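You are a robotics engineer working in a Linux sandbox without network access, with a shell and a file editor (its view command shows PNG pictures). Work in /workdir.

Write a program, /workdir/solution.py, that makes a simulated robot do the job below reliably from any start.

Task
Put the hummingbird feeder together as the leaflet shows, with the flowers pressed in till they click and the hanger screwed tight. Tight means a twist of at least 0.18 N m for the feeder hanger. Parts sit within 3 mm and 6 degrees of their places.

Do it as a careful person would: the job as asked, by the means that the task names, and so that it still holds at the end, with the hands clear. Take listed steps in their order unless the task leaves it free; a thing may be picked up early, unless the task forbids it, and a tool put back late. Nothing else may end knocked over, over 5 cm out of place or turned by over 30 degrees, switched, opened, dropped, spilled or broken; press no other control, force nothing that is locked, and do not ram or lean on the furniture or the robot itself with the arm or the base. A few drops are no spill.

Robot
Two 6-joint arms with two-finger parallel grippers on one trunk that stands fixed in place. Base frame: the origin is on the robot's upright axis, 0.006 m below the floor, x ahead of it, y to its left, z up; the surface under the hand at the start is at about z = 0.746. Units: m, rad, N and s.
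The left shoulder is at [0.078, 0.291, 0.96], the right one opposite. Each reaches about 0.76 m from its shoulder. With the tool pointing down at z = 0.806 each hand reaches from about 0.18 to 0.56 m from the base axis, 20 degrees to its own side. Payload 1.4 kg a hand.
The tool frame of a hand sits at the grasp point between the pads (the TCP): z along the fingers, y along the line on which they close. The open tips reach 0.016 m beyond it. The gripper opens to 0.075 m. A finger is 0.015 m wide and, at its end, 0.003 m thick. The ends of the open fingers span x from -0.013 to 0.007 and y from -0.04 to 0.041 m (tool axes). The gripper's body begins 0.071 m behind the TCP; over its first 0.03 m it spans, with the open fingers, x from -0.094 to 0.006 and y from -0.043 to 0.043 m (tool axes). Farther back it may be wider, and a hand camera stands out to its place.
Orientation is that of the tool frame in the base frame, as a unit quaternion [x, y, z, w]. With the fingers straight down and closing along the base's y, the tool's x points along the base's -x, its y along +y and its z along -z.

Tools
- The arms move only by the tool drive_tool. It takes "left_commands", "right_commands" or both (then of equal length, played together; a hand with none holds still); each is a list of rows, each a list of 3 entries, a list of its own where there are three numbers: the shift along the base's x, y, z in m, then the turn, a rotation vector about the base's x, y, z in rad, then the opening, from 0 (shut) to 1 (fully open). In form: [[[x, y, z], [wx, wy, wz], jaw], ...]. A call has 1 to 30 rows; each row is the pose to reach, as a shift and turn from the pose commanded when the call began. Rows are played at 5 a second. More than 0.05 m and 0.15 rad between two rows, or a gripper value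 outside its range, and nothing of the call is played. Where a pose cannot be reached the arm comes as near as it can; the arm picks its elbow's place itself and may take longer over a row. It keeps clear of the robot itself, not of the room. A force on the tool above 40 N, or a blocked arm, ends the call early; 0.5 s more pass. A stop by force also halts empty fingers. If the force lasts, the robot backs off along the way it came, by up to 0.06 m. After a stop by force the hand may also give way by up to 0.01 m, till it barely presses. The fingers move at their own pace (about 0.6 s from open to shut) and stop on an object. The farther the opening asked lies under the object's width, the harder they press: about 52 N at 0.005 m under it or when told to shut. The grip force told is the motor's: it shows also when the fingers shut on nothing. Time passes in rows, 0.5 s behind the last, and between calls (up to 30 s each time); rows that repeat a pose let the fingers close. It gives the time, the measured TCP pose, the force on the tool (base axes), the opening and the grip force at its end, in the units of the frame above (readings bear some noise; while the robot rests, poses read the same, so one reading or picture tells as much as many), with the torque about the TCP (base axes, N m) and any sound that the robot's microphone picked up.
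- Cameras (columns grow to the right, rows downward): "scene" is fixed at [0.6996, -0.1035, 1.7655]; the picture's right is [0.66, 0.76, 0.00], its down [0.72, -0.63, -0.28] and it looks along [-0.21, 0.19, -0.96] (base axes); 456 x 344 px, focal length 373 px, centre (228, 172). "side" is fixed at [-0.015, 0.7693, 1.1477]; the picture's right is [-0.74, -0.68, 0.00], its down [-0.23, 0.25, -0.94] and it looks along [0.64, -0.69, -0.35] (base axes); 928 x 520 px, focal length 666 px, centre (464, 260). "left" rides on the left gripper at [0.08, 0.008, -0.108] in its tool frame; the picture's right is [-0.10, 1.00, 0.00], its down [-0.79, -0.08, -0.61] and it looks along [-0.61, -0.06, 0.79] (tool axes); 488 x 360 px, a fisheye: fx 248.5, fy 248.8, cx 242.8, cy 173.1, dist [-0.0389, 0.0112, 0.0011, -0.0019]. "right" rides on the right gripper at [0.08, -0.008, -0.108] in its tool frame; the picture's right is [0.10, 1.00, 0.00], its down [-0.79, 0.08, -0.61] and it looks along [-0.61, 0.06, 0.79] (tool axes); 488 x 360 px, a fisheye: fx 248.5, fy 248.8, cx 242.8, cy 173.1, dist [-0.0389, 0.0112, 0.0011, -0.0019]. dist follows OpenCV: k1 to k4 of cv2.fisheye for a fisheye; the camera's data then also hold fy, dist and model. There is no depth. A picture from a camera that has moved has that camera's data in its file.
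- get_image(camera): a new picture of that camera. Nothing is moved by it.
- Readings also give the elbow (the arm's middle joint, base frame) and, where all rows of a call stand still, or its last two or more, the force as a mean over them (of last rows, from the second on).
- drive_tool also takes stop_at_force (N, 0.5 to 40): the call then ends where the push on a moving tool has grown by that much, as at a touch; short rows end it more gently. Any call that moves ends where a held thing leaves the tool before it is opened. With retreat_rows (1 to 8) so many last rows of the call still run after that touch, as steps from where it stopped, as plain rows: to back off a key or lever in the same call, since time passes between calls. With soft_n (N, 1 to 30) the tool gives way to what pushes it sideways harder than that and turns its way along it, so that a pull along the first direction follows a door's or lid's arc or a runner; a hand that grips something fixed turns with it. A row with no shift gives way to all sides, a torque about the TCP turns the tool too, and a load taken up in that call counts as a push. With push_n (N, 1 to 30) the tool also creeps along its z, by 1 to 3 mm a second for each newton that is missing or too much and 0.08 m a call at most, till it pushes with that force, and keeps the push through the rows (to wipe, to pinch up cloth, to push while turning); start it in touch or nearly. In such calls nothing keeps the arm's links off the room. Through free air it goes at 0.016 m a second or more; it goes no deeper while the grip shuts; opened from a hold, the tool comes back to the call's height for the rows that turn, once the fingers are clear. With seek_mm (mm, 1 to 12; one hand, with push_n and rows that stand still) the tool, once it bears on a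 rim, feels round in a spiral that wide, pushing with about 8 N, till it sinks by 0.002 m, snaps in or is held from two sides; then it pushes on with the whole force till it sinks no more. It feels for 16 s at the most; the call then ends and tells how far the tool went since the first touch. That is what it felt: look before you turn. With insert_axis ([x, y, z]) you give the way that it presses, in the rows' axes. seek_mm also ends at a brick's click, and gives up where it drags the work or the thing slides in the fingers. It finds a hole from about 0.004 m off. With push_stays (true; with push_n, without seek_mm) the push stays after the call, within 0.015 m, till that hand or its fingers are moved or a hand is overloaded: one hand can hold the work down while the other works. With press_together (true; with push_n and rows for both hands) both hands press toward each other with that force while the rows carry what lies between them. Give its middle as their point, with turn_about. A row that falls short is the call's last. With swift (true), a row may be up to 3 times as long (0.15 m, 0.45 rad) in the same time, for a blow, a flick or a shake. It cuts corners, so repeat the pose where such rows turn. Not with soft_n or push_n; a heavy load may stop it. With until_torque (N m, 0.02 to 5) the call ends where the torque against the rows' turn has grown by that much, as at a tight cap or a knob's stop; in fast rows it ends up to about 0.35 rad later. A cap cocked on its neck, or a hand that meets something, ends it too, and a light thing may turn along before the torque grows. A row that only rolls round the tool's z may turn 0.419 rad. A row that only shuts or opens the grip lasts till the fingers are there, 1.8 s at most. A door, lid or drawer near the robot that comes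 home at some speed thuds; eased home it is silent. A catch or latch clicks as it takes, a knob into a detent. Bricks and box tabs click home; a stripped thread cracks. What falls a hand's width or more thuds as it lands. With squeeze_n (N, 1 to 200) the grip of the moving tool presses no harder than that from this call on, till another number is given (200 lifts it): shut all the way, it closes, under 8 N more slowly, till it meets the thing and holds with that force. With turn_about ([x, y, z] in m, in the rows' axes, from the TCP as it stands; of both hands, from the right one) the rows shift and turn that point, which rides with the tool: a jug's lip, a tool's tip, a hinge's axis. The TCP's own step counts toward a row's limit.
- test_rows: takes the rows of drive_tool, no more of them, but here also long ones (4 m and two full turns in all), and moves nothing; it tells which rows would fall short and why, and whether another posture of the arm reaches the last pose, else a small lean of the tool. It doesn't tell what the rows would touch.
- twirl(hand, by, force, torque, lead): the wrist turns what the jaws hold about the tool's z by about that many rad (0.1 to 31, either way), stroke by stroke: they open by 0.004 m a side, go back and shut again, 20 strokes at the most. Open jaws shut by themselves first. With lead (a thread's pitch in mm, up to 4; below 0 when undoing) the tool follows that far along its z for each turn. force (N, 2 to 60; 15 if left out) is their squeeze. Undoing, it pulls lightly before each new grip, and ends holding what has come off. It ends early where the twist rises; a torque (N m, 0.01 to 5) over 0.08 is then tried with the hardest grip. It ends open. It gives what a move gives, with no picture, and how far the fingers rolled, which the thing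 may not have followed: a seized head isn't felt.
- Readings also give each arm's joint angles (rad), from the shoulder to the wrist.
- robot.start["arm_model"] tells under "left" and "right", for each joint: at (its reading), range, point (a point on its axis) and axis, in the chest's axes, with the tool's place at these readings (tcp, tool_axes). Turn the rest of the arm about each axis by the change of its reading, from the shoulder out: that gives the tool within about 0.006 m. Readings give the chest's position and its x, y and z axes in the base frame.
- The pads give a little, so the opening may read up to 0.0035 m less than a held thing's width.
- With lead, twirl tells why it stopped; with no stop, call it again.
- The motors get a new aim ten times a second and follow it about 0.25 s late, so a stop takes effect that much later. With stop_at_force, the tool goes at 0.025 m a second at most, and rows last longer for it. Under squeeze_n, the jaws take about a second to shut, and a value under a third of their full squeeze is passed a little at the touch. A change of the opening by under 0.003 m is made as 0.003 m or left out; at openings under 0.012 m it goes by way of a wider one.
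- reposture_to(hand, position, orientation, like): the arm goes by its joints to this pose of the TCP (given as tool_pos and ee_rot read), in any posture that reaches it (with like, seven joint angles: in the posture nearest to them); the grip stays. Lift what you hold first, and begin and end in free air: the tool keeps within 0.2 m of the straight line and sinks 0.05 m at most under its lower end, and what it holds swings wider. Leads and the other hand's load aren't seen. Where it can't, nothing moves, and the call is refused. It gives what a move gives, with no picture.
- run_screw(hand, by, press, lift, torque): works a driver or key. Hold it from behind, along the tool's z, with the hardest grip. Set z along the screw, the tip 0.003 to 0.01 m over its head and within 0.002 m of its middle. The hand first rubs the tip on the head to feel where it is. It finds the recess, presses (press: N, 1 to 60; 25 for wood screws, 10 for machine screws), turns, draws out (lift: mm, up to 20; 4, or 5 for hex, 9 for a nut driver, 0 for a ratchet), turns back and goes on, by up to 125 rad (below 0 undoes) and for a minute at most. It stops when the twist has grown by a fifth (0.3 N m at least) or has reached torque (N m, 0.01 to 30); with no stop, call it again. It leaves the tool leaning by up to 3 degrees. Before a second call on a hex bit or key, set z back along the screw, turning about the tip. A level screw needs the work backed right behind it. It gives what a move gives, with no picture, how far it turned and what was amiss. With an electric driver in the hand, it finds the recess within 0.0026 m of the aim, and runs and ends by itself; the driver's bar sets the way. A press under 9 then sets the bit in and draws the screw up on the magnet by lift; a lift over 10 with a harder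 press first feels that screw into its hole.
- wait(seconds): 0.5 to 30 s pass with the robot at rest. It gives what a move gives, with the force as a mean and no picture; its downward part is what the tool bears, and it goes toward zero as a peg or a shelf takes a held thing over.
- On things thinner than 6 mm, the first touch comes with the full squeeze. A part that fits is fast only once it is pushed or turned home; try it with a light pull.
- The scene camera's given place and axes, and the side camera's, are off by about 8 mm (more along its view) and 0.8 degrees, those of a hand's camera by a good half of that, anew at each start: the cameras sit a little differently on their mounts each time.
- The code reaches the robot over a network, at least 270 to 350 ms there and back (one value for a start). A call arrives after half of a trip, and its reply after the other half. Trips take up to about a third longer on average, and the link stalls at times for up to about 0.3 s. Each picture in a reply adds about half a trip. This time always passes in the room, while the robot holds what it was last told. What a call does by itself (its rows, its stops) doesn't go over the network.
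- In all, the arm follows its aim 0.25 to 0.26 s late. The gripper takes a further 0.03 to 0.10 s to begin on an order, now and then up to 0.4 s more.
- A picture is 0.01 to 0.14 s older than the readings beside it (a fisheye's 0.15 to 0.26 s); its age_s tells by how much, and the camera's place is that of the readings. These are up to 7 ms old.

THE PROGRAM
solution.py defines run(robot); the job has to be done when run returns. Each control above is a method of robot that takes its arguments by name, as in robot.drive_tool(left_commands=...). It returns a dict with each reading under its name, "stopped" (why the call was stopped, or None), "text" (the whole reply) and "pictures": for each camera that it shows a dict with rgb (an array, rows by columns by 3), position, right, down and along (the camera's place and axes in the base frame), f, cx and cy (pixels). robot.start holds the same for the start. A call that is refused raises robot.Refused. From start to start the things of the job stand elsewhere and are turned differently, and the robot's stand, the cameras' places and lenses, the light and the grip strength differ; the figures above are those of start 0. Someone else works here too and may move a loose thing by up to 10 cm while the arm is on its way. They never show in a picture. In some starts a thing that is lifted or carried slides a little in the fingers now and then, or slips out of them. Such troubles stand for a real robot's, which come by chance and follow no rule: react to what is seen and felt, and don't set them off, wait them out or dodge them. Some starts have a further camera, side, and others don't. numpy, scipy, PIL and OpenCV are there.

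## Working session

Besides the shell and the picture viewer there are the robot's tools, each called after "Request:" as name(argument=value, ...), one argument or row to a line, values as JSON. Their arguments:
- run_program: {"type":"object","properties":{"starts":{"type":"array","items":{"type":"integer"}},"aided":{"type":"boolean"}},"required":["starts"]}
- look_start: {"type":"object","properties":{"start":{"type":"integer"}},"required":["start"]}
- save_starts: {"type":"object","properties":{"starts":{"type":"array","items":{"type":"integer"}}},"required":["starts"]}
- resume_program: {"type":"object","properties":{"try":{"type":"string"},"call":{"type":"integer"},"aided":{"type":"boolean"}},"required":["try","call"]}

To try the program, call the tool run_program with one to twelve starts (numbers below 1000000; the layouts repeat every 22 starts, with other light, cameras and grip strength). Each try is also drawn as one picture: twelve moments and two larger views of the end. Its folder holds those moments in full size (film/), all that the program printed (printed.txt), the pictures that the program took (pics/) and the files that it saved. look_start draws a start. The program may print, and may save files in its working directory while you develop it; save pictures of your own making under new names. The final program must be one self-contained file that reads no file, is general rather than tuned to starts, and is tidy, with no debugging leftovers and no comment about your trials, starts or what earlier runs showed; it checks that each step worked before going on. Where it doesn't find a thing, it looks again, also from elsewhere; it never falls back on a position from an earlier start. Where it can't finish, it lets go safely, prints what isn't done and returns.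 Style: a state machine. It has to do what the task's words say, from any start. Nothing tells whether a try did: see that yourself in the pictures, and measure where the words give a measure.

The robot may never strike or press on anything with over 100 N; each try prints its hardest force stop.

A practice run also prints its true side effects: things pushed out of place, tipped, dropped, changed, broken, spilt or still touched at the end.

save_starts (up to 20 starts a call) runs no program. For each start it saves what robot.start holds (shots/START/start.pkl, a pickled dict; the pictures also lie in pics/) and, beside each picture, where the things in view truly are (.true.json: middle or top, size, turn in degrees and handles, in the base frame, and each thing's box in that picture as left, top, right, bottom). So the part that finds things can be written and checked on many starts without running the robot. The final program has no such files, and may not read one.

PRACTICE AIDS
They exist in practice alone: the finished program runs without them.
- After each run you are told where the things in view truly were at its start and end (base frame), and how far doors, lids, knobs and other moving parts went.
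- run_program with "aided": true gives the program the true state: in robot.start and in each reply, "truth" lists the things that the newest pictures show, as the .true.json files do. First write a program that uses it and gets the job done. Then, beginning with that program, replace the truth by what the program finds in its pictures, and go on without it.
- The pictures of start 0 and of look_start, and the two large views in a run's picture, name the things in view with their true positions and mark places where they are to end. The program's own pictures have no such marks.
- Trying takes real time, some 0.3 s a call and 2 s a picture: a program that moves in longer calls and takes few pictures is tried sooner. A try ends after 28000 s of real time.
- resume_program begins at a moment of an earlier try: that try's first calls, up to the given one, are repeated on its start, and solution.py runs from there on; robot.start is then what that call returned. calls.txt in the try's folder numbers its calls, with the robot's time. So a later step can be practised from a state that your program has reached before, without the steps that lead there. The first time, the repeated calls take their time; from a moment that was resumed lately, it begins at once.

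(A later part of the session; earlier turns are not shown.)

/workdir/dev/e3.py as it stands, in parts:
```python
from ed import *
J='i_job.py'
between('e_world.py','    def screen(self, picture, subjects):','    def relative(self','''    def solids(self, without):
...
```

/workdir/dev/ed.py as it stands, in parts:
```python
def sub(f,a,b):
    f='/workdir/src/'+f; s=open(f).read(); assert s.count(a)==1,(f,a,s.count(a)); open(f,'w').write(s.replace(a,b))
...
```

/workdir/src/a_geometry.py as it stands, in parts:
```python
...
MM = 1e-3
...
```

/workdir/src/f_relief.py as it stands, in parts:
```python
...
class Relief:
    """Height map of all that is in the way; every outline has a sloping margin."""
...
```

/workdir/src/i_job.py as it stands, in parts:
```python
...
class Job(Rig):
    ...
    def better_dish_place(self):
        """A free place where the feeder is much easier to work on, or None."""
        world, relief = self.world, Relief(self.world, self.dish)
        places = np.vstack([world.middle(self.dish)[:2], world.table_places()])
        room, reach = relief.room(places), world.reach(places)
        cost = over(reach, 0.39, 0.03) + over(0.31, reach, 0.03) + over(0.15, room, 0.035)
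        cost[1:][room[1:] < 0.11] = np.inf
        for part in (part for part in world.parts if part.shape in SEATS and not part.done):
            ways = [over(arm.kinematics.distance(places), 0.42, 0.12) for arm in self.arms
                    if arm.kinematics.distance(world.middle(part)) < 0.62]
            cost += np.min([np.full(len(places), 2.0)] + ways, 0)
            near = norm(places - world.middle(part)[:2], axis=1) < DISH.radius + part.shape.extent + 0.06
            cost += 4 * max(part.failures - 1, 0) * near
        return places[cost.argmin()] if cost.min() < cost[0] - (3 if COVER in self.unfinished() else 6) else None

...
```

```bash
cd /workdir; cat src/f_scout.py src/g_plan.py
```

```text
# ---------------------------------------------------------------------------
# Finding things that are not where they are expected
# ---------------------------------------------------------------------------
Patch = namedtuple("Patch", "place radius level")      # level: height of the surface that it lies on
LEANS = {COVER: (10, 22, 36, 50), GUARD: range(15, 180, 21), HANGER: range(10, 150, 16), FLOWER: range(20, 170, 24)}


class Scout:
    """Compares a picture with the world: drops what has gone and adds what is new."""

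    def __init__(self, world, picture):
        self.world, self.picture = world, picture
        self.fits = world.see(picture)

    def support(self, part):
        fit = self.fits.get(part)
        return fit.support if fit and fit.good else 0.0

    def silhouette(self, part, colour):
        """The pixels that the part has in this colour."""
        picture, shape, at = self.picture, part.shape, self.world.pose(part)
        image = np.zeros(picture.size[::-1], np.uint8)
        for _, corners in (piece for piece in shape.lit + shape.shaded if piece[0] == colour):
            px = picture.pixels(apply(at, corners))
            if picture.shows(px).any():
                cv2.fillConvexPoly(image, cv2.convexHull(np.rint(px).astype(np.int32)), 1)
        for _, corners, radius in (wire for wire in shape.wires if wire[0] == colour):
            points = apply(at, along(corners, radius)[0])
            px = np.rint(picture.pixels(points)).astype(int)
            widths = 2 * radius / norm(points - picture.pose[:3, 3], axis=1) * picture.focal[0]
            for i in np.flatnonzero(picture.shows(px)):
                cv2.line(image, px[i - 1].tolist(), px[i].tolist(), 1, int(min(widths[i], 50)) + 1)
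        return image

    def gone(self, part):
        """Whether the part's place is in plain view and lacks its colour."""
        shape, picture = part.shape, self.picture
        if part.holder is not None or shape in FIXTURES or self.support(part):
            return False
        trace = Trace(picture, shape, self.world.pose(part), self.world.screen(picture, [part]))
        inside = self.silhouette(part, shape.colour)
        return trace.share > 0.9 and (picture.mask[shape.colour] & (grown(inside, 2) > 0)).sum() < 0.15 * inside.sum()

    def level_under(self, px):
        """The height of the cover's or the rack's top, if it lies behind this pixel, or else the table's."""
        for part in self.world.all(COVER) + self.world.all(RACK):
            at, top = self.world.pose(part), part.shape.hulls[0]
            height = top.corners[:, 2].max()
            point = apply(inv(at), self.picture.on_level(px, at[2, 3] + height + 10 * MM))
            if not isinstance(part.holder, Arm) and top.distance(np.r_[point[:2], height - MM]) < 0:
                return at[2, 3] + height
        return self.world.table

    def patches(self, shape, doubted=()):
        """Patches of about the shape's colour and size that no known part explains, largest first."""
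        world, picture = self.world, self.picture
        known = sum((self.silhouette(part, shape.colour) for part in world.parts if part not in doubted),
                    np.zeros(picture.size[::-1], np.uint8))
        mask = picture.mask[shape.colour] & (grown(known, 3 if picture.name in HANDS else 2) == 0)
        labels = cv2.connectedComponents(grown(mask.astype(np.uint8), 2 if shape is DISH else 1))[1][mask]
        all_px, hidden, found = np.argwhere(mask)[:, ::-1], world.screen(picture, doubted), []
        for label in np.flatnonzero(np.bincount(labels) >= 8):
            px = all_px[labels == label]
            level = self.level_under(px.mean(0)) if shape.extent < 0.05 else world.table
            points = picture.on_level(px, level + shape.anchor[2])
            area = ((points - picture.pose[:3, 3])**2).sum() / picture.focal[0]**2
            centre, radius = cv2.minEnclosingCircle(points[:, :2].astype(np.float32))
            place = np.r_[centre, points[0, 2]]
            if (0.2 < area / shape.area < 8 and radius < 2 * shape.extent + 0.04
                    and world.reach(place) < (1.2 if shape is LEAFLET else 0.85)
                    and hidden(points[::len(px) // 8]).mean() < 0.6):
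                found.append((area, Patch(place, radius, level)))
        return [patch for _, patch in sorted(found, key=lambda entry: -entry[0])]

    def guesses(self, shape, patch):
        """Poses in which the shape may lie on the patch, for each of its resting tilts."""
        for tilt in shape.rests:
            if shape is LEAFLET:
                headings = np.arctan2(patch.place[1], patch.place[0]) + np.arange(-160, -19, 7) * DEG
                yield [shape.resting(patch.place - rot(EZ * heading) @ shape.anchor, patch.level, 0, heading)
                       for heading in headings]
            elif np.sin(tilt) > 0.1:
                headings = np.arange(0, 360, 15 if shape is HANGER else 30) * DEG
                yield [at for heading in headings for at in
                       spins(shape, shape.resting(patch.place, patch.level, tilt, heading), 2 if shape is FLOWER else 1)]
            else:
                yield spins(shape, shape.resting(patch.place, patch.level, tilt), 24 if shape is RACK else 4)

    def leanings(self, shape, patch, doubted):
        """Poses in which the shape would lean on other things, on the line of sight to the patch."""
        relief, sight = Relief(self.world, 0, *doubted), self.picture.pose[:3, 3] - patch.place
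        places = patch.place + np.arange(-0.03, 0.07, 0.002)[:, None] * sight / sight[2]
        if relief.room(places[places[:, 2] < patch.place[2] + 0.03, :2]).min() > shape.extent:
            return
        for tilt in np.multiply(LEANS[shape], DEG):
            count = int((22 if shape is HANGER else 14) * np.sin(tilt)) + 4
            for heading in np.arange(count) * 2 * np.pi / count:
                axes = rot(EZ * heading) @ rot(EX * tilt)
                poses = np.array([pose(place - axes @ shape.middle, axes) for place in places])
                yield from spins(shape, poses[(relief.clearance(poses, shape.points[::3]) > -2 * MM).argmax()], 2)

    def identify(self, shape, patch, doubted):
        """The best fit of the shape to the patch."""
        world, picture = self.world, self.picture
        rows = world.relative(picture, None, patch.place)[1]
        rows[2, world.table_index] += 1
        doubt = 5 + 0.4 * min(abs(patch.radius - shape.extent), patch.radius) / MM
        spread = rows @ world.covariance @ rows.T + spread_of([doubt, doubt, 1], [0.5, 0.5, 3 + 0.2 / shape.extent])
        hidden = world.screen(picture, doubted)

        def best(poses, count, extra=0.0):
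            spin = [0, 0, 10 * (shape is FLOWER)]
            return Fit.best([Fit(picture, shape, at, spread + extra + spread_of([0] * 3, spin, at[:3, :3]), hidden)
                             for at in poses], count)

        fit = max((best(poses, 3) for poses in self.guesses(shape, patch)), key=lambda fit: fit.support)
        if shape in world.fallen and picture.name in HANDS and fit.support < 0.75:
            poses = list(self.leanings(shape, patch, doubted))
            if poses:
                wide = spread_of([3, 3, 5], [7, 7, 7])
                leaning = best(spins(shape, best(poses, 8, wide).pose, 8), 4, wide)
                fit = leaning if leaning.support > max(fit.support + 0.06, 0.62) else fit
        return self.right_way_up(fit) if shape is GUARD else fit

    def right_way_up(self, fit):
        """The ant guard's fit with its hollow face towards the camera, unless that face is not seen."""
        turned_over = turned(fit.pose, fit.pose[:3, 0] * np.pi, apply(fit.pose, GUARD.middle))
        sight = self.picture.pose[:3, 3] - fit.pose[:3, 3]
        flat, hollow = (Fit(self.picture, GUARD, at, fit.spread, fit.hidden).finish()
                        for at in sorted((fit.pose, turned_over), key=lambda at: at[:3, 2] @ sight))
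        return hollow if hollow.support > 0.7 * flat.support else flat

    def adopt(self, fit, doubted):
        """Takes a fit into the world, unless a known part explains that place as well."""
        world, shape = self.world, fit.shape
        middle = apply(fit.pose, shape.middle)
        rivals = [part for part in doubted if (part.shape is shape and COUNTS[shape] == 1)
                  or (part.shape.colour == shape.colour and norm(world.middle(part) - middle) < 18 * MM)]
        if any(self.support(rival) > fit.support - 0.07 for rival in rivals):
            return
        part = next((rival for rival in rivals if rival.shape is shape), None) or world.add(shape)
        for rival in set(rivals) - {part}:
            world.remove(rival)
        before = world.pose(part)
        turn = np.arctan2(*(fit.pose[:3, 1::-1].T @ before[:3, 0])) if shape is DISH else 0
        world.put_down(part, fit.pose @ pose(axes=rot(EZ * (turn - wrap(turn, np.pi / 2)))), 20)
        self.fits[part] = world.match(self.picture, part)
        if self.fits[part].good:
            world.accept(part, self.fits[part])

    def discover(self, shapes):
        """Looks for these shapes of one colour and size, till no patch yields another."""
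        world = self.world
        tried = []
        for _ in range(12):
            doubted = [part for part in world.parts if part.shape in shapes and part.holder is None
                       and (part in self.fits or shapes != [HANGER, FLOWER]) and self.support(part) < 0.68]
            doubted += [part for part in world.parts if any(part.rides_on(other) for other in doubted)]
            wanted = [shape for shape in shapes if shape is FLOWER or set(world.all(shape)) <= set(doubted)]
            patches = [patch for patch in (self.patches(wanted[-1], doubted) if wanted else [])
                       if all(norm(patch.place - place) > 4 * MM for place in tried) and self.resolves(wanted[-1], patch)]
            if not patches:
                return
            tried.append(patches[0].place)
            fit = max((self.identify(shape, patches[0], doubted) for shape in wanted), key=lambda fit: fit.support)
            if fit.good and fit.support > 0.56 and fit.trace.share > 0.55:
                self.adopt(fit, doubted)

    def resolves(self, shape, patch):
        """Whether the shape would be large enough in the picture to be told by its outline."""
        return shape.radius / norm(patch.place - self.picture.pose[:3, 3]) * self.picture.focal[0] > (
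            9 if self.picture.name in HANDS else 15)

    def try_seats(self, shape):
        """Looks for a missing part in its places on the feeder."""
        world = self.world
        for seat in world.seats(shape):
            if shape in world.missing() and self.picture.name in HANDS:
                part = world.add(shape)
                world.put_in(part, seat, 2)
                fit = self.fits[part] = world.match(self.picture, part)
                if fit.good and fit.support > 0.6 and fit.share > 0.5 and world.size(self.picture, part) > 9:
                    world.accept(part, fit)
                else:
                    world.remove(part)

    def update(self):
        world = self.world
        for part in [part for part in world.parts if part.shape is not DISH and self.gone(part)]:
            world.remove(part)
        for guard in (part for part in world.all(GUARD) if part.holder is None and self.support(part)):
            at = self.right_way_up(self.fits[guard]).pose
            if at[:3, 2] @ world.pose(guard)[:3, 2] < 0 and BRIGHT in self.fits[guard].trace.colours:
                world.put_down(guard, at, 2)
        for shape in SEATS:
            self.try_seats(shape)
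        for shapes in ([LEAFLET], [RACK], [COVER], [DISH], [GUARD], [HANGER, FLOWER]):
            if not (shapes[0] in FIXTURES and world.all(shapes[0])):
                self.discover(shapes)
        return self

    def clues(self):
        """Places where the picture shows the colour of something missing."""
        colours = {shape.colour for shape in self.world.missing()}
        return [patch.place for shape in (COVER, GUARD, FLOWER) if shape.colour in colours
                for patch in self.patches(shape)]


# ---------------------------------------------------------------------------
# Planning grasps and regrasps
#
# In a proper grasp the fingers close on a level line across a part's axis.  Pitch and tilt
# are angles about that line, so the grasp keeps their difference, its lean.
# ---------------------------------------------------------------------------
# Where a part is held: how high on its axis, how wide it is there, and that point's tool x and z.
Grip = namedtuple("Grip", "height width ahead depth")


def grips_in_mm(table):
    return {shape: Grip(*np.multiply(grip, MM)) for shape, grip in table.items()}


GRIPS = grips_in_mm({DISH: (66, 10, 0, 9), COVER: (24, 31, 0, 7), FLOWER: (21.5, 24, 0, 9.5),
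                     GUARD: (12, 48, 0, 10), HANGER: (11.5, 28, 0, 8)})
FOOT_GRIPS = grips_in_mm({FLOWER: (12.3, 24, -4, 6.5), GUARD: (4, 48, -2, 7)})        # from the underside
STUD_GRIP = Grip(77.5 * MM, 5 * MM, 2 * MM, 11.5 * MM)
# Tilts (degrees) at which a part may be let go over the table, and the tilts it then settles at.
RELEASES = {DISH: {0: 0}, COVER: {0: 0}, FLOWER: {0: 0, 75: 75, 90: 75, 100: 75},
            GUARD: {0: 0, 10: 0, 25: 0, 90: 90, 100: 90}, HANGER: {0: 0, 15: 0, 20: 0, 25: 0, 100: 100}}
YAWS = np.arange(-180, 180, 15) * DEG
PITCHES = np.arange(-40, 61, 5) * DEG
REGRASP_COST = 4.0
HOVER = 0.05


class Hold(namedtuple("Hold", "point yaw pitch tilt grip roll cost arm gap", defaults=(0.0, 0.0, None, 0.0))):
    """A way to hold a part: the point between the fingers, the tool's angles and the part's tilt."""

    @property
    def tool(self):
        axes = tool_axes(self.yaw, self.pitch, self.roll)
        return pose(self.point - axes @ [self.grip.ahead, 0, self.grip.depth], axes)

    @property
    def opening(self):
        return self.grip.width + self.gap

    @property
    def grasp(self):
        return self.arm, round((self.pitch - self.tilt) / (5 * DEG)) % 72

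    def dearer(self, cost):
        return self._replace(cost=self.cost + cost)


def tilt_along(at, yaw):
    """A part's tilt, positive where its foot points along the yaw."""
    return np.arctan2(-at[0, 2] * np.cos(yaw) - at[1, 2] * np.sin(yaw), at[2, 2])


def over(value, limit, scale):
    return (np.maximum(value - limit, 0) / scale)**2


class Planner:
    """Finds the cheapest chain of grasps that brings one part to where it is wanted."""

    def __init__(self, world, part):
        self.world, self.part, self.shape = world, part, part.shape
        self.tight, self.roomy = Relief(world, 2.5 * MM, part), Relief(world, 8 * MM, part)
        rod_covered = self.shape is DISH and any(guard.holder for guard in world.all(GUARD))
        self.grip = STUD_GRIP if rod_covered else GRIPS[self.shape]
        self.next = {}           # grasp -> (cost to the end, hold in which it is let go, whether that is the goal)

    def hold(self, at, yaw, pitch):
        tilt = tilt_along(at, yaw)
        from_foot = self.shape in FOOT_GRIPS and abs(wrap(pitch - tilt)) > 100 * DEG
        grip = FOOT_GRIPS[self.shape] if from_foot else self.grip
        return Hold(at[:3, 3] + at[:3, 2] * grip.height, yaw, pitch, tilt, grip)

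    def holds(self, at, yaws=YAWS, pitches=PITCHES):
        """The ways in which the arms can hold the part at this pose."""
        return self.rate([self.hold(at, yaw, pitch) for yaw in yaws for pitch in pitches])

    def rate(self, holds):
        """Keeps the holds that are within reach and clear, each with its arm, finger gap and cost."""
        tools = np.reshape([hold.tool for hold in holds], (-1, 4, 4))
        rooms, elbows = {}, {}
        for arm in self.world.arms.values():
            joints, room = arm.posture(np.array([tools, pose(EZ * HOVER) @ tools]))
            rooms[arm], elbows[arm] = np.minimum(room[0], room[1] + 0.04), joints[..., 2].min(0)
        some = np.flatnonzero(np.maximum(*rooms.values()) > 0.01)
        crowding, gaps = np.full(len(holds), np.inf), np.zeros(len(holds))
        for cost, relief, gap in ((0, self.roomy, 20 * MM), (1, self.tight, 16 * MM), (2.5, self.tight, 9 * MM)):
            clear = relief.clearance(tools[some], gripper_at(GRIPS[self.shape].width + gap).points) > 1.5 * MM
            crowding[some[clear]], gaps[some[clear]], some = cost, gap, some[~clear]
        rated = []
        for arm, room in rooms.items():
            for i in np.flatnonzero((room > 0.01) & (crowding < np.inf)):
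                hold, bearing = holds[i], arm.kinematics.bearing(holds[i].point)
                if bearing * arm.side > -65 * DEG:
                    cost = (crowding[i] + 0.1 / (room[i] + 0.04) + 0.25 * wrap(hold.yaw - bearing)**2
                            + ((hold.pitch - 8 * DEG) / (45 * DEG))**4 + over(0.9, elbows[arm][i], 0.25))
                    rated.append(hold._replace(arm=arm, gap=gaps[i]).dearer(cost))
        return rated

    @cached_property
    def spots(self):
        """Some free places on the table, each the roomiest of its neighbourhood."""
        places = self.world.table_places()
        room = self.tight.room(places)
        worth = np.minimum(room, self.shape.extent + 0.07) - 0.2 * np.abs(self.world.reach(places) - 0.35)
        worth[room < self.shape.radius + (0.06 if self.shape is HANGER else 0.02)] = -1
        spots = []
        while len(spots) < 10 and worth.max() > -1:
            spots.append(places[worth.argmax()])
            worth[norm(places - spots[-1], axis=1) < 0.09] = -1
        return spots

    def offer(self, hold, cost, final):
        if cost < self.next.get(hold.grasp, (np.inf,))[0]:
            self.next[hold.grasp] = cost, hold, final

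    def cost_from(self, hold):
        return hold.cost + self.next.get(hold.grasp, (np.inf,))[0]

    def add_goals(self, holds):
        for hold in holds:
            self.offer(hold, hold.cost, True)

    def add_regrasps(self):
        """Adds the ways that put the part down on the table and take it up again."""
        releases = {sign * a: sign * b for a, b in RELEASES[self.shape].items() for sign in (1, -1)}
        stops = []
        for tilt, rest in releases.items():
            at = self.shape.resting((0, 0), self.world.table, tilt * DEG, -np.pi / 2)
            holds = [self.hold(at, 0, pitch) for pitch in PITCHES]
            for hold in self.rate([hold._replace(point=np.array([*spot, hold.point[2]]), yaw=yaw)
                                   for spot in self.spots for yaw in YAWS for hold in holds]):
                heading = round(hold.yaw / DEG + 180 * (rest < 0)) % 360 if rest else None
                stops.append((hold, (*hold.point[:2], heading), abs(tilt - rest)))
        for _ in range(3):
            onward = {}
            for hold, place, fall in stops:
                if not fall:
                    onward[place] = min(onward.get(place, np.inf), self.cost_from(hold))
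            for hold, place, fall in stops:
                self.offer(hold, hold.cost + REGRASP_COST + (fall / 15)**2 + onward.get(place, np.inf), False)

    def best_pick(self):
        """The best proper grasp of the part where it lies, or None."""
        at = self.world.pose(self.part)
        heading = np.arctan2(at[1, 2], at[0, 2])
        holds = self.holds(at, YAWS if abs(at[2, 2]) > 0.98 else [heading, heading + np.pi])
        if min(map(self.cost_from, holds), default=0) > REGRASP_COST + 1:
            self.add_regrasps()
        return min((hold for hold in holds if self.cost_from(hold) < np.inf), key=self.cost_from, default=None)

    def best_release(self, held):
        """For a part in the hand: the hold in which to let it go, or None, and whether that is the goal."""
        if self.cost_from(held._replace(cost=0)) > REGRASP_COST + 1:
            self.add_regrasps()
        return self.next.get(held.grasp, (0, None, False))[1:]

    def pinches(self):
        """All the ways to get the part between the fingers, proper or not, the cheapest first."""
        world, at, grip = self.world, self.world.pose(self.part), GRIPS[self.shape]
        grip = grip._replace(height={FLOWER: 15 * MM, GUARD: 8 * MM, HANGER: 9 * MM}.get(self.shape, grip.height))
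        centre = apply(at, EZ * grip.height)
        bearing = min(world.arms.values(), key=lambda arm: arm.kinematics.distance(centre)).kinematics.bearing(centre)
        rolls = {FLOWER: (0, 20, 28, 36, 44), GUARD: (0, 8, 15)}.get(self.shape, (0,))
        angles = {*product(range(-180, 180, 15), range(-40, 60, 10), [0]),
                  *product((0, -8, 8, -20, 20), [20, 35, 45, *range(50, 70, 2)], {*rolls, *np.negative(rolls)})}
        holds = self.rate([
            Hold(centre + EZ * rise * MM, bearing + swing * DEG, pitch * DEG, 0,
                 grip._replace(depth=grip.depth + short * MM), roll * DEG, rise / 4 + short / 2 + (roll / 40)**2)
            for (swing, pitch, roll), rise, short in product(angles, (0, 2, 4), (0, 3))])
        for hold in sorted(holds, key=lambda hold: hold.cost):
            fingers = apply(inv(at) @ hold.tool, gripper_at(hold.opening - 4 * MM).points)
            if all(hull.distance(fingers).min() > 0 for hull in self.shape.screens):
                yield hold

    def best_drop(self, pick, height, within):
        """The hold that sets a part down on a free place as it was picked, held so high over the table."""
        kinematics, places = pick.arm.kinematics, self.world.table_places()[::3]
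        reach, way = kinematics.distance(places), norm(places - self.world.middle(self.part)[:2], axis=1)
        room = np.minimum(self.tight.room(places) - self.shape.extent * (2 if self.shape is HANGER else 1), 0.07)
        cost = over(reach, 0.4, 0.1) + over(0.3, reach, 0.05) - room / 0.02 + way / 0.2
        drops = self.rate([
            pick._replace(point=np.r_[places[i], self.world.table + height], cost=cost[i],
                          yaw=kinematics.bearing(places[i]) + swing * DEG)
            for i in np.flatnonzero((room > 0.01) & (reach < within)) for swing in (0, -40, 40)])
        return min((drop for drop in drops if drop.arm is pick.arm), key=lambda hold: hold.cost, default=None)

    def best_haul(self):
        """For a part beyond a proper grasp: a pinch with which it can be brought to a better place."""
        at = self.world.pose(self.part)
        foot = apply(at, self.shape.points)[:, 2].min()
        for pick in islice(self.pinches(), 10):
            if self.best_drop(pick, pick.point[2] - foot, max(self.world.reach(pick.point) - 0.05, 0.45)):
                return pick
        return None
```

```bash
cd /workdir; cat src/h_rig.py; cat dev/trace.py dev/ed.py dev/mk.sh dev/o.sh dev/snap.py dev/t1.py
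```

```text
# ---------------------------------------------------------------------------
# Moving and looking
# ---------------------------------------------------------------------------
FULL_OPENING = 75 * MM
GENTLE_SQUEEZE, FULL_SQUEEZE = 22, 200


class Setback(Exception):
    """A step did not work."""


class Servo:
    """Turns wanted joint readings into rows, allowing for the joints' friction and softness."""

    SLACK = np.array([2.0, 6.5, 2.5, 4.5, 4.0, 4.0]) * 1e-3      # rad by which a joint trails
    GIVE = 1 / np.array([80, 80, 80, 10, 10, 10])                # rad for each N m

    def __init__(self, arm):
        self.arm, self.kinematics = arm, arm.kinematics
        self.opening, self.trim = FULL_OPENING, np.zeros(6)
        self.restart()

    def restart(self):
        """Takes the measured pose as the commanded one."""
        self.command, self.aim = self.arm.reading, self.kinematics.solve(self.arm.reading)[0]
        self.lag, self.push = np.zeros(6), 0.0

    def commands(self, path, push):
        """The poses to command for a path, none farther from the last than a row can go."""
        commands = [self.command]
        for joints, self.push in zip(path, np.linspace(self.push, push, len(path) + 1)[1:]):
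            self.lag = np.clip(self.lag + 2 * (joints - self.aim), -self.SLACK, self.SLACK)
            self.aim, last = joints, commands[-1]
            strain = -self.push * self.GIVE * self.kinematics.jacobian(joints)[2]
            step = step_to(last, self.kinematics.chain(joints + self.lag + self.trim + strain)[0])
            count = int(max(norm(step[:3]) / 0.048, norm(step[3:]) / 0.145)) + 1
            commands += [moved(last, step * (i + 1) / count) for i in range(count)]
        return commands[1:]

    def rows(self, commands):
        steps, self.command = [step_to(self.command, command) for command in commands], commands[-1]
        jaw = float(np.clip(self.opening / FULL_OPENING, 0, 1))
        return [[step[:3].tolist(), step[3:].tolist(), jaw] for step in steps]

    def correct(self):
        """Learns from where a move through free air has ended."""
        miss = self.aim - self.kinematics.solve(self.arm.reading)[0]
        self.trim = np.clip(self.trim + 0.25 * np.clip(miss, -0.012, 0.012), -0.02, 0.02)


class Rig:
    """Drives the arms and takes pictures, and keeps the world up to date."""

    def __init__(self, robot):
        self.robot, self.world = robot, World(robot.start)
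        self.servos = {arm: Servo(arm) for arm in self.world.arms.values()}
        self.sounds = []

    def call(self, control, **arguments):
        try:
            reply = getattr(self.robot, control)(**arguments)
        except self.robot.Refused as refusal:
            raise Setback(f"{control} was refused: {refusal}") from refusal
        if control != "get_image":
            self.world.read(reply)
        if reply.get("heard"):
            self.sounds.append(str(reply["heard"]))
        return reply

    def picture(self, camera):
        picture = Picture(camera, self.call("get_image", camera=camera)["pictures"][camera])
        if camera in HANDS:
            arm = self.world.arms[camera]
            arm.reading = picture.given @ inv(arm.given_mount)
        self.world.aim(picture)
        return picture

    def look(self, arm, *loose):
        """Learns from a hand's picture; the parts named may have shifted a little."""
        world, picture = self.world, self.picture(arm.name)
        fits = world.see(picture)
        for part in (part for part in loose if part in fits and not fits[part].good):
            held = part.holder is arm
            shift = spread_of([4, 1.5, 4], [4, 15, 8], arm.tool[:3, :3]) if held else spread_of([6, 6, 1], [1, 1, 6])
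            fit = world.match(picture, part, shift)
            if fit.good:
                world.loosen(part, shift)
                world.accept(part, fit)
                fits[part] = fit
        return fits

    def scout(self, camera):
        return Scout(self.world, self.picture(camera)).update()

    def drive(self, arm, commands, **options):
        reply = self.call("drive_tool", **{arm.name + "_commands": self.servos[arm].rows(commands)}, **options)
        if reply["stopped"]:
            self.servos[arm].restart()
            raise Setback(reply["stopped"])
        return reply

    def follow(self, arm, path, push=0.0, free=True):
        """Drives through joint readings, a row for each, while the downward push (N) changes evenly."""
        commands = self.servos[arm].commands(path, push)
        for i in range(0, len(commands), 30):
            self.drive(arm, commands[i:i + 30])
        if free and norm(arm.force) < 4:
            self.servos[arm].correct()

    def bear_down(self, arm, push):
        self.follow(arm, [self.servos[arm].aim] * 4, push, free=False)

    def open(self, arm, opening):
        self.servos[arm].opening = min(opening, FULL_OPENING)
        for _ in range(3):
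            self.drive(arm, [self.servos[arm].command])
            if abs(arm.width - self.servos[arm].opening) < 2 * MM:
                break

    def shut(self, arm):
        """Shuts the fingers gently, and then firmly."""
        self.servos[arm].opening = 0.0
        for _ in range(3):
            reply = self.drive(arm, [self.servos[arm].command] * 3, squeeze_n=GENTLE_SQUEEZE)
            if reply[arm.name + "_grasp_force"] > 0.6 * GENTLE_SQUEEZE:
                break
        self.drive(arm, [self.servos[arm].command] * 2, squeeze_n=FULL_SQUEEZE)

    def glide(self, arm, tool, pace=0.008, **options):
        """Goes straight to a true pose, by at most the pace in a row."""
        kinematics = arm.kinematics
        origin = kinematics.chain(self.servos[arm].aim)[0]
        step = step_to(origin, arm.reading_for(tool))
        count = int(1.5 * max(norm(step[:3]) / pace, norm(step[3:]) / 0.1)) + 2
        shares = (1 - np.cos(np.linspace(0, np.pi, count + 1)[1:])) / 2
        return self.follow(arm, kinematics.solve(np.array([moved(origin, step * s) for s in shares]))[0], **options)

    def settle(self, arm, tool, tolerance=1.0 * MM, tries=5):
        """Glides to a pose and corrects the place till it is within the tolerance (twice that in height)."""
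        for _ in range(tries):
            self.glide(arm, tool, 0.005)
            if norm(step_to(arm.tool, tool)[:3] * [1, 1, 0.5]) < tolerance:
                break

    def load_points(self, arm):
        """Points on the gripper and on what it carries, in the tool frame."""
        points = [gripper_at(round(width, 3)).points for width in {arm.width, max(arm.width, self.servos[arm].opening)}]
        for part in self.world.parts:
            if part.rides_on(arm):
                points.append(apply(inv(arm.tool) @ self.world.pose(part), [np.zeros(3), *part.shape.points]))
        return np.vstack(points)

    def headroom(self, arm, tool):
        """How far the gripper and its load would be over what lies beneath them."""
        return Relief(self.world, 0).clearance(tool[None], self.load_points(arm))[0]

    def raised(self, arm, tool, height):
        """Joint readings for the tool lifted to that height, drawn in or tipped up as needed."""
        ahead = rot(EZ * arm.kinematics.bearing(tool[:3, 3]))
        rise = max(height - tool[2, 3], 0)
        stretch = max(arm.kinematics.distance(tool[:3, 3]) - 0.6, 0)
        tool = moved(tool, -ahead[:, 0] * min(stretch, 2 * rise))
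        changes = sorted(((inward, tip) for inward in np.arange(-0.06, 0.2, 0.02) for tip in np.arange(0, 1.2, 0.15)),
                         key=lambda c: abs(c[0]) + 0.15 * c[1])
        joints, room = arm.posture(np.array([moved(tool, np.r_[EZ * rise - inward * ahead[:, 0], -tip * ahead[:, 1]])
                                             for inward, tip in changes]))
        return joints[(room > min(0.03, rise)).argmax()]

    def route(self, arm, tool):
        """Joint readings along the lowest clear way, up, across and down, to a true pose."""
        goal, room = arm.posture(tool)
        if room < -0.06:
            raise Setback(f"the {arm.name} arm cannot reach there")
        tight, roomy, points = Relief(self.world, 1.5 * MM), Relief(self.world, 14 * MM), self.load_points(arm)
        ends = tight.clearance(np.array([arm.tool, tool]), points)
        for height in min(arm.tool[2, 3], tool[2, 3]) + np.arange(0, 0.3, 0.02):
            corners = [arm.joints, self.raised(arm, arm.tool, height), self.raised(arm, tool, height), goal]
            joints = [arm.joints]
            for a, b in zip(corners, corners[1:]):
                steps = np.array([arm.kinematics.jacobian(q) @ (b - a) for q in np.linspace(a, b, 4)])
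                count = max(norm(steps[:, :3], axis=1).max() / 0.035, norm(steps[:, 3:], axis=1).max() / 0.125)
                joints += list(np.linspace(a, b, 4 * int(count + 0.9) + 1)[1:])
            tools = np.array([arm.stand @ arm.kinematics.chain(q + arm.errors[Arm.OFFSET])[0] for q in joints])
            away = np.array([norm(tools[:, :2, 3] - end[:2, 3], axis=1)
                             + 0.05 * norm(tools[:, :3, :3] - end[:3, :3], axis=(1, 2)) for end in tools[[0, -1]]])
            ends = np.minimum(ends, tight.clearance(tools[[0, -1]], points))
            wanted = np.minimum(0.025, (ends[:, None] - 3 * MM + 0.2 * away).min(0))
            if ((tight.clearance(tools, points) > wanted).all()
                    and (roomy.clearance(tools[away.min(0) > 0.09], points) > 0).all()):
                return joints[4:-1:4] + joints[-2:-1] + [arm.kinematics.solve(arm.reading_for(tool))[0]] * 2
        raise Setback(f"no clear way for the {arm.name} arm")

    def travel(self, arm, tool):
        """Brings the other arm out of the way, and this one to a true pose."""
        self.park(self.world.arms[OTHER[arm.name]])
        self.follow(arm, self.route(arm, tool))

    def rise(self, arm, by):
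        """Goes straight up, as far as the arm can go of this distance."""
        heights = np.arange(by, 0, -0.005)
        room = arm.posture(np.array([moved(arm.tool, EZ * height) for height in heights]))[1]
        self.glide(arm, moved(arm.tool, EZ * heights[(room > -0.04).argmax() if room.max() > -0.04 else -1]))

    def park(self, arm):
        bearing = arm.side * 35 * DEG
        place = arm.kinematics.base + 0.22 * rot(EZ * bearing)[:, 0]
        tool = pose([place[0], place[1], 0.97], tool_axes(bearing, 5 * DEG))
        if norm(step_to(arm.tool, tool)[:3]) > 0.05:
            self.follow(arm, self.route(arm, tool))

    def view(self, place, arms, distance=0.2, swing=0.0):
        """Points a hand camera at a place from about this distance, and scouts its picture."""
        relief, views = Relief(self.world, 20 * MM), []
        for arm, far, side, rise in product(arms, (0, 0.04, 0.08, 0.14, 0.2), (0, -0.5, 0.5), range(25, 80, 9)):
            bearing = arm.kinematics.bearing(place)
            yaw = bearing + swing + side
            eye = place - (distance + far) * tool_axes(yaw, (90 - rise) * DEG)[:, 2]
            axes = tool_axes(yaw, (67 - rise) * DEG)
            tool = pose(eye - axes @ arm.mount[:3, 3], axes)
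            joints, room = arm.posture(tool)
            if room > 0.08 and joints[2] > 0.9 and bearing * arm.side > -70 * DEG and tool[2, 3] > relief.table + 0.085:
                views.append((far / 0.04 + 2 * abs(side) + abs(rise - 52) / 12 + 3 * arm.kinematics.distance(place), arm, tool))
        for _, arm, tool in sorted(views, key=lambda view: view[0]):
            if relief.clearance(tool[None], self.load_points(arm))[0] > 0.04:
                if not any(part.holder is arm for part in self.world.parts):
                    self.servos[arm].opening = FULL_OPENING
                self.travel(arm, tool)
                return self.scout(arm.name)
        return None


def mm(v,d=1): return '['+' '.join(f'{x:.{d}f}' for x in np.atleast_1d(v)*1e3)+']'
def hs(h): return h and f'{h.arm.name[0]} {mm(h.point,0)} y{h.yaw/DEG:.0f} p{h.pitch/DEG:.0f} t{h.tilt/DEG:.0f} r{h.roll/DEG:.0f} g{h.gap/MM:.0f} c{h.cost:.1f}'
def tr(W,part):
    if part is None or part not in W.parts: return '-'
    s=f'{mm(W.middle(part),0)} t{tilt_of(W.pose(part))/DEG:.0f}'
    c=[t for t in REC.truth if KIND[t['name']] is part.shape]
    if c:
        t=min(c,key=lambda t:norm(t['centre']-W.middle(part))); s+=f" e{mm(W.middle(part)-t['centre'],0)} T{t['tilt']}"
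    return s
def fs(F,me=None): return ' '.join(f"{p.shape.name[0].upper() if p is me else p.shape.name[0]}{f.support*100:.0f}"+('' if f.good else '!') for p,f in F.items() if f.share>0.3 or f.good)
SNAPS={}
def wrap_state(name):
    f=getattr(Job,name)
    def g(s):
        global JOB; JOB=s
        say('==',name.upper(),s.part.shape.name if s.part else '',f'cpu {time.process_time():.0f} t {REC.last["t"]:.0f}')
        try: r=f(s)
        except Setback as e: say('!! SETBACK',name,str(e)[:70]); raise
        except Exception: say('!! CRASH',traceback.format_exc()); raise
        finally:
            if name=='approach': say('pick' if s.proper else 'pinch',s.part.shape.name,hs(s.pick))
        if name=='carry': say('goal',hs(s.goal),r.name)
        if name=='search' and r is State.CHOOSE: say('known','; '.join(p.shape.name[0]+tr(s.world,p) for p in s.world.parts if not p.done and p.shape in SEATS))
        return r
    setattr(Job,name,g)
for st in State:
    if st is not State.DONE: wrap_state(st.value)
def hook(cls,name,after):
    f=getattr(cls,name)
    def g(s,*a,**k):
        r=f(s,*a,**k); after(s,r,*a,**k); return r
    setattr(cls,name,g)
hook(Rig,'picture',lambda s,r,c:SNAPS.__setitem__(len(REC.log)-1,pack(s.world)))
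hook(Rig,'look',lambda s,r,*a:say('look',fs(r,s.part),'|',tr(s.world,s.part)))
hook(Rig,'scout',lambda s,r,c:say('scout',c,fs({p:f for p,f in r.fits.items() if p in s.world.parts},s.part),'| miss',''.join(p.name[0] for p in s.world.missing()),tr(s.world,s.part)))
hook(Rig,'shut',lambda s,r,a:say('shut',mm(a.width),REC.last[a.name+'_grasp_force']))
hook(Rig,'follow',lambda s,r,a,path,push=0,free=True:(not free or norm(a.force)>5) and say('BUMP' if free else f'push {push:.0f}','dev',mm(step_to(a.kinematics.chain(s.servos[a].aim)[0],a.reading)[:3]),'F',mm(a.force/1e3,0),'M',a.moment[2],*s.sounds))
hook(World,'remove',lambda s,r,p:p.holder is None and say('removed',p.shape.name,mm(p.local[:3,3],0)))
hook(Scout,'adopt',lambda s,r,f,d:say('adopt?',f.shape.name,f'{f.support:.2f}',mm(apply(f.pose,f.shape.middle),0),round(tilt_of(f.pose)/DEG)))
run=recorded(run)
def sub(f,a,b):
    f='/workdir/src/'+f; s=open(f).read(); assert s.count(a)==1,(f,a,s.count(a)); open(f,'w').write(s.replace(a,b))
def between(f,a,b,new):
    f='/workdir/src/'+f; s=open(f).read(); assert s.count(a)==1,(f,a,s.count(a)); i=s.index(a); j=s.index(b,i) if b else len(s); open(f,'w').write(s[:i]+new+s[j:])
#!/bin/sh
cd /workdir
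if [ -z "$1" ]; then cat src/*.py > solution.py; else cat src/*.py dev/aid.py dev/pack.py dev/rec.py $(for f in "$@"; do echo dev/$f; done) > solution.py; fi
python3 -m py_compile solution.py && rm -rf __pycache__
#!/bin/sh
# o.sh RUN from to : compact log
awk -v a=${2:-0} -v b=${3:-99999} '$1>=a && $1<=b' /workdir/runs/$1/o.txt | sed -E 's/ (l|r):[0-9.\/]+//g; s/ +/ /g; s/ cpu [0-9]+//; s/0\.([0-9]+)\//.\1\//g; s/\| [acdfhlr]+ /| /; s/\[ /[/g; s/\. / /g; s/\.\]/]/g' | cut -c1-190
"""restore(run,n) -> (Job, Picture) in the current src, as the run's program had it when picture n came"""
from lib import *
import sys,functools
@functools.lru_cache(1)
def snaps(run):
    f=rundir(run)+'/snaps.pkl'
    if not os.path.exists(f):
        import replay,io,contextlib
        ns=replay.program(rundir(run)+'/solution.py'); exec(open('/workdir/dev/pack.py').read(),ns); S={}; pic=ns['Rig'].picture
        def g(s,c): r=pic(s,c); S[ns['RP'].i]=ns['pack'](s.world); return r
        ns['Rig'].picture=g
        with contextlib.redirect_stdout(io.StringIO()): replay.play(run,ns)
        pickle.dump(S,open(f,'wb'))
    return pickle.load(open(f,'rb')),getlog(run)
def restore(run,n):
    S,L=snaps(run); s=S[n]; J=Job(type('R',(),dict(start=L[0][2]))); W=J.world; k=len(s['used'])
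    C=np.zeros((k,k)); C[np.triu_indices(k)]=s['cov']; C=C+np.triu(C,1).T; W.covariance=np.zeros((s['n'],)*2); W.covariance[np.ix_(s['used'],s['used'])]=C
    W.table=s['table']; W.footprints=list(s['foot'])
    for k,v in s['stands'].items(): W.stands[k][0][:]=v
    for h,a in s['arms'].items():
        for k,v in a.items(): setattr(W.arms[h],k,v.copy() if v.ndim else float(v))
        J.servos[W.arms[h]].restart()
    W.parts=[Part(None,None,None) for _ in s['parts']]
    for p,d in zip(W.parts,s['parts']):
        vars(p).update(d); p.shape={q.name:q for q in COUNTS}[d['shape']]; h=d['holder']; p.holder=None if h is None else W.arms[h] if isinstance(h,str) else W.parts[h]
    c=L[n][1]['camera']; P=Picture(c,L[n][2]['pictures'][c]); W.aim(P); J.truth=[t for t in L[n][2].get('truth',[]) if t['name'] in KIND]
    return J,P
def overlay(fit,size=300,wide=.62):
    P=fit.picture; t=Trace(P,fit.shape,fit.pose,fit.hidden); off,st=P.edges(t.px,t.normals,t.colours,2); ok=(np.abs(off)<.8)&(st>2.5)
    c=(t.px.max(0)+t.px.min(0))/2; q=np.ptp(t.px,axis=0).max()*wide+4; k=size/2/q
    im=cv2.warpAffine(np.clip(P.rgb*1.3,0,255).astype(np.uint8),np.array([[k,0,size/2-k*c[0]],[0,k,size/2-k*c[1]]]),(size,size),flags=cv2.INTER_CUBIC)
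    for u,o in zip(t.px,ok): cv2.circle(im,tuple(int(v) for v in ((u-c)*k+size/2)*16),20,(0,255,255) if o else (255,0,255),-1,cv2.LINE_AA,4)
    return im
if __name__=='__main__':
    ims=[];lab=[]
    for a in sys.argv[2:]:
        n,k=a.split(':'); J,P=restore(sys.argv[1],int(n))
        for p,f in J.world.see(P).items():
            if p.shape.name[0] in k and f.share>.15: ims.append(overlay(f)); lab.append(f'{n} {f.support:.2f}')
    sheet(ims,min(4,len(ims)),labels=lab)
"""plan feasibility over layouts (truth + detected fixtures)"""
from lib import *
import sys,time
exec(open('trace.py').read().split('def tr')[0])
class R: pass
def setup(s):
    r=R(); r.start=st=load(s); J=Job(r); W=J.world; T=[t for t in truth(s) if t['name'] in KIND]
    d=[t for t in T if t['name']=='feeder dish'][0]; W.table=d['centre'][2]-DISH.middle[2]; W.covariance[W.table_index,W.table_index]=1e-7
    for t in T: W.put_down(W.add(KIND[t['name']]),true_pose(t),.5)
    p=Picture('scene',st['pictures']['scene']); W.aim(p); S=Scout(W,p); S.discover([LEAFLET]); S.discover([RACK])
    J.swept=99; J.search(); return J
if __name__=='__main__':
  for s in eval(sys.argv[1]):
    J=setup(s); W=J.world; print('==',s,'rack' if W.one(RACK) else 'NO RACK')
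    for shape in SEATS:
      for p in sorted(W.all(shape),key=lambda p:W.reach(W.middle(p))+.1*tilt_of(W.pose(p))):
        J.dish_place=J.better_dish_place()
        if J.dish_place is not None:
            J.part=J.dish; P=J.planner(); h=P.best_pick(); print('  dish',hs(h),'->',J.dish_place); W.put_down(J.dish,DISH.resting(J.dish_place,W.table,0),1)
        J.part=p; t0=time.time(); P=J.planner(); h=P.best_pick(); o=f'  {shape.name} r={W.reach(W.middle(p)):.3f} {hs(h)}'+(f' total {P.cost_from(h):.1f}' if h else '')
        if h is None or h.cost>5: o+=' HAUL '+str(hs(P.best_haul()))
        if h is None or P.cost_from(h)>(14 if shape is HANGER else 5): print(o,f'{time.time()-t0:.1f}s',flush=True)
        W.put_in(p,W.seats(shape)[0],1); p.done=True
```

```bash
cd /workdir/dev; python3 - <<'E'
from ed import *
sub('i_job.py','Relief(self.world, self.dish)','Relief(self.world, 1.5 * MM, self.dish)')
E
./mk.sh trace.py; cat lib.py rec.py aid.py pack.py; nproc; (python3 t1.py 'range(0,22,2)' > /tmp/a.txt 2>&1 & python3 t1.py 'range(1,22,2)' > /tmp/b.txt 2>&1; wait); cat /tmp/a.txt /tmp/b.txt
```

```text
import os
os.environ['OMP_NUM_THREADS']='1';os.environ['OPENBLAS_NUM_THREADS']='1'
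from common import *
for f in sorted(glob.glob('/workdir/src/*.py')): exec(compile(open(f).read(),f,'exec'))
exec(open('/workdir/dev/aid.py').read())
import pickle, time, traceback, sys
np.set_printoptions(precision=2, suppress=True, linewidth=170)
class Recorder:
    def __init__(s, robot):
        s.r=robot; s.start=robot.start; s.Refused=robot.Refused; s.log=[('start',{},robot.start)]; s.last=robot.start; s.truth=[t for t in robot.start.get('truth',[]) if t['name'] in KIND]
    def __getattr__(s, name):
        def f(**k):
            try: r=getattr(s.r,name)(**k)
            except s.Refused as e:
                s.log.append((name,k,str(e))); raise
            s.log.append((name,k,r))
            if name!='get_image': s.last=r
            if r.get('truth'): s.truth=[t for t in r['truth'] if t['name'] in KIND]
            return r
        return f
OUT=None; REC=None
def say(*a):
    print(len(REC.log)-1,*a,file=OUT or sys.stdout,flush=True)
def recorded(main):
    def run(robot):
        global OUT,REC
        REC=Recorder(robot); live=getattr(robot,'replay',None) is not True
        if live: OUT=open('o.txt','w')
        try: main(REC)
        except Exception:
            say(traceback.format_exc()); print(traceback.format_exc()[-200:])
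        finally:
            if live: pickle.dump(REC.log,open('log.pkl','wb')); pickle.dump(SNAPS,open('snaps.pkl','wb')); OUT.close()
    return run
def extra(r):
    known=('t','text','pictures','truth','chest position','chest axes')
    return {k:v for k,v in r.items() if k not in known and not k.startswith(('left_','right_')) and 'allow' not in k and v is not None}
KIND={'feeder dish':DISH,'feeder cover':COVER,'feeder flower':FLOWER,'ant guard':GUARD,'feeder hanger':HANGER}
def true_pose(t):
    R=rot(EZ*t['yaw']*DEG)@rot(EX*t['tilt']*DEG)
    return pose(np.array(t['centre'])-R@KIND[t['name']].middle,R)
def draw(pic,items,S=3):
    im=cv2.resize(np.clip(pic.rgb,0,255).astype(np.uint8),None,fx=S,fy=S,interpolation=cv2.INTER_CUBIC)
    for px,col in items:
        for u in px: cv2.circle(im,tuple(int(v) for v in np.round(((u+0.5)*S-0.5)*16)),12,col,-1,cv2.LINE_AA,4)
    return im
def pack(W):
    """the world as plain data"""
    ref=lambda h: None if h is None else h.name if isinstance(h,Arm) else W.parts.index(h)
    used=np.flatnonzero(np.diag(W.covariance)>0); C=W.covariance[np.ix_(used,used)]
    return dict(n=len(W.covariance),used=used,cov=C[np.triu_indices(len(used))],table=W.table,foot=np.array(W.footprints),stands={k:v[0].copy() for k,v in W.stands.items()},
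        arms={h:{k:np.copy(getattr(a,k)) for k in('errors','joints','backlash','reading','width')} for h,a in W.arms.items()},
        parts=[dict(vars(p),shape=p.shape.name,holder=ref(p.holder)) for p in W.parts])
2
== 0 rack
  dish l [564 196 812] y-15 p25 t-0 r0 g20 c0.1 -> [ 0.29 -0.14]
  flower r=0.406 None HAUL None 2.7s
  ant guard r=0.692 l [691 15 758] y-30 p50 t0 r0 g20 c4.6 total 9.7 2.1s
== 2 rack
  dish r [490 -49 806] y30 p25 t-0 r0 g20 c0.1 -> [ 0.39 -0.06]
  flower r=0.704 r [744 -135 762] y15 p55 t-0 r0 g20 c2.8 total 8.3 1.5s
  flower r=0.724 None HAUL r [746 -68 759] y27 p58 t0 r-44 g9 c9.3 0.5s
== 4 rack
  dish l [503 139 806] y-15 p20 t0 r0 g20 c0.1 -> [0.32 0.08]
  flower r=0.698 r [726 -92 762] y15 p55 t-0 r0 g20 c2.0 total 7.6 1.9s
== 6 rack
  dish l [390 226 800] y-15 p20 t0 r0 g20 c0.1 -> [ 0.33 -0.15]
  flower r=0.483 None HAUL l [502 104 742] y-99 p0 t0 r0 g20 c0.6 3.0s
== 8 NO RACK
  dish r [469 -39 798] y30 p20 t-0 r0 g20 c0.1 -> [ 0.41 -0.09]
  flower r=0.644 r [692 -177 753] y15 p45 t-0 r0 g20 c0.6 total 5.6 1.4s
== 10 rack
  dish l [468 110 796] y-30 p15 t-0 r0 g20 c0.1 -> [0.32 0.12]
  flower r=0.665 l [673 42 752] y-30 p50 t0 r0 g20 c0.9 total 6.0 2.0s
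== 12 rack
== 14 rack
== 16 rack
  dish l [487 82 800] y-30 p20 t-0 r0 g20 c0.1 -> [0.36 0.03]
  flower r=0.404 r [450 -243 746] y23 p45 t73 r0 g20 c0.6 total 5.9 1.7s
  flower r=0.620 r [680 -274 756] y0 p40 t-0 r0 g20 c0.4 total 5.1 1.7s
  flower r=0.636 r [649 -60 756] y15 p40 t-0 r0 g20 c0.6 total 5.3 1.4s
  hanger r=0.509 r [553 -219 749] y-59 p15 t-102 r0 g16 c1.5 total 14.3 1.6s
== 18 rack
  dish l [574 61 798] y-30 p30 t-0 r0 g20 c0.2 -> [ 0.31 -0.11]
  flower r=0.477 None HAUL r [536 -264 742] y4 p10 t0 r0 g20 c0.6 2.2s
== 20 rack
  flower r=0.721 None HAUL l [725 20 759] y-31 p58 t0 r44 g9 c8.9 0.5s
== 1 NO RACK
  dish l [477 77 798] y-30 p20 t-0 r0 g20 c0.1 -> [0.41 0.08]
  flower r=0.644 r [697 -206 753] y15 p45 t-0 r0 g20 c0.6 total 5.4 1.5s
  flower r=0.644 r [645 -30 753] y30 p45 t-0 r0 g20 c0.6 total 5.5 1.5s
== 3 rack
  dish l [613 114 800] y-15 p35 t0 r0 g20 c0.3 -> [0.53 0.17]
  dish l [530 170 800] y-15 p20 t0 r0 g20 c0.1 -> [0.46 0.3 ]
== 5 rack
  dish l [540 209 804] y-15 p20 t0 r0 g20 c0.1 -> [0.4  0.29]
== 7 rack
  hanger r=0.662 l [637 26 751] y-42 p45 t-102 r0 g20 c0.6 total 14.1 1.5s
== 9 rack
  dish l [621 172 797] y-15 p30 t0 r0 g20 c0.2 -> [0.52 0.23]
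  dish l [520 230 797] y-15 p20 t0 r0 g20 c0.1 -> [0.47 0.34]
  dish l [470 340 797] y0 p20 t-0 r0 g20 c0.1 -> [0.31 0.02]
  flower r=0.466 None HAUL None 2.5s
== 11 rack
  dish l [486 85 799] y-30 p20 t-0 r0 g20 c0.1 -> [0.32 0.05]
== 13 NO RACK
  dish l [574 73 804] y-30 p30 t0 r0 g20 c0.2 -> [ 0.42 -0.14]
  flower r=0.486 None HAUL r [541 -231 748] y8 p10 t0 r0 g20 c0.6 2.4s
== 15 rack
  flower r=0.491 None HAUL r [545 -220 742] y9 p10 t0 r0 g20 c0.7 2.1s
  ant guard r=0.681 r [688 -37 744] y30 p50 t0 r0 g20 c1.5 total 6.6 1.6s
== 17 NO RACK
  dish l [563 185 813] y-15 p25 t0 r0 g20 c0.1 -> [ 0.38 -0.07]
  hanger r=0.402 None HAUL r [423 -200 763] y15 p20 t0 r0 g20 c0.1 2.1s
== 19 rack
  dish r [603 -33 803] y30 p35 t0 r0 g20 c0.5 -> [0.3  0.03]
== 21 rack
  dish l [468 117 814] y-30 p20 t0 r0 g20 c0.1 -> [ 0.3  -0.07]
  flower r=0.634 l [657 86 769] y-15 p40 t0 r0 g20 c0.6 total 5.2 1.7s
```

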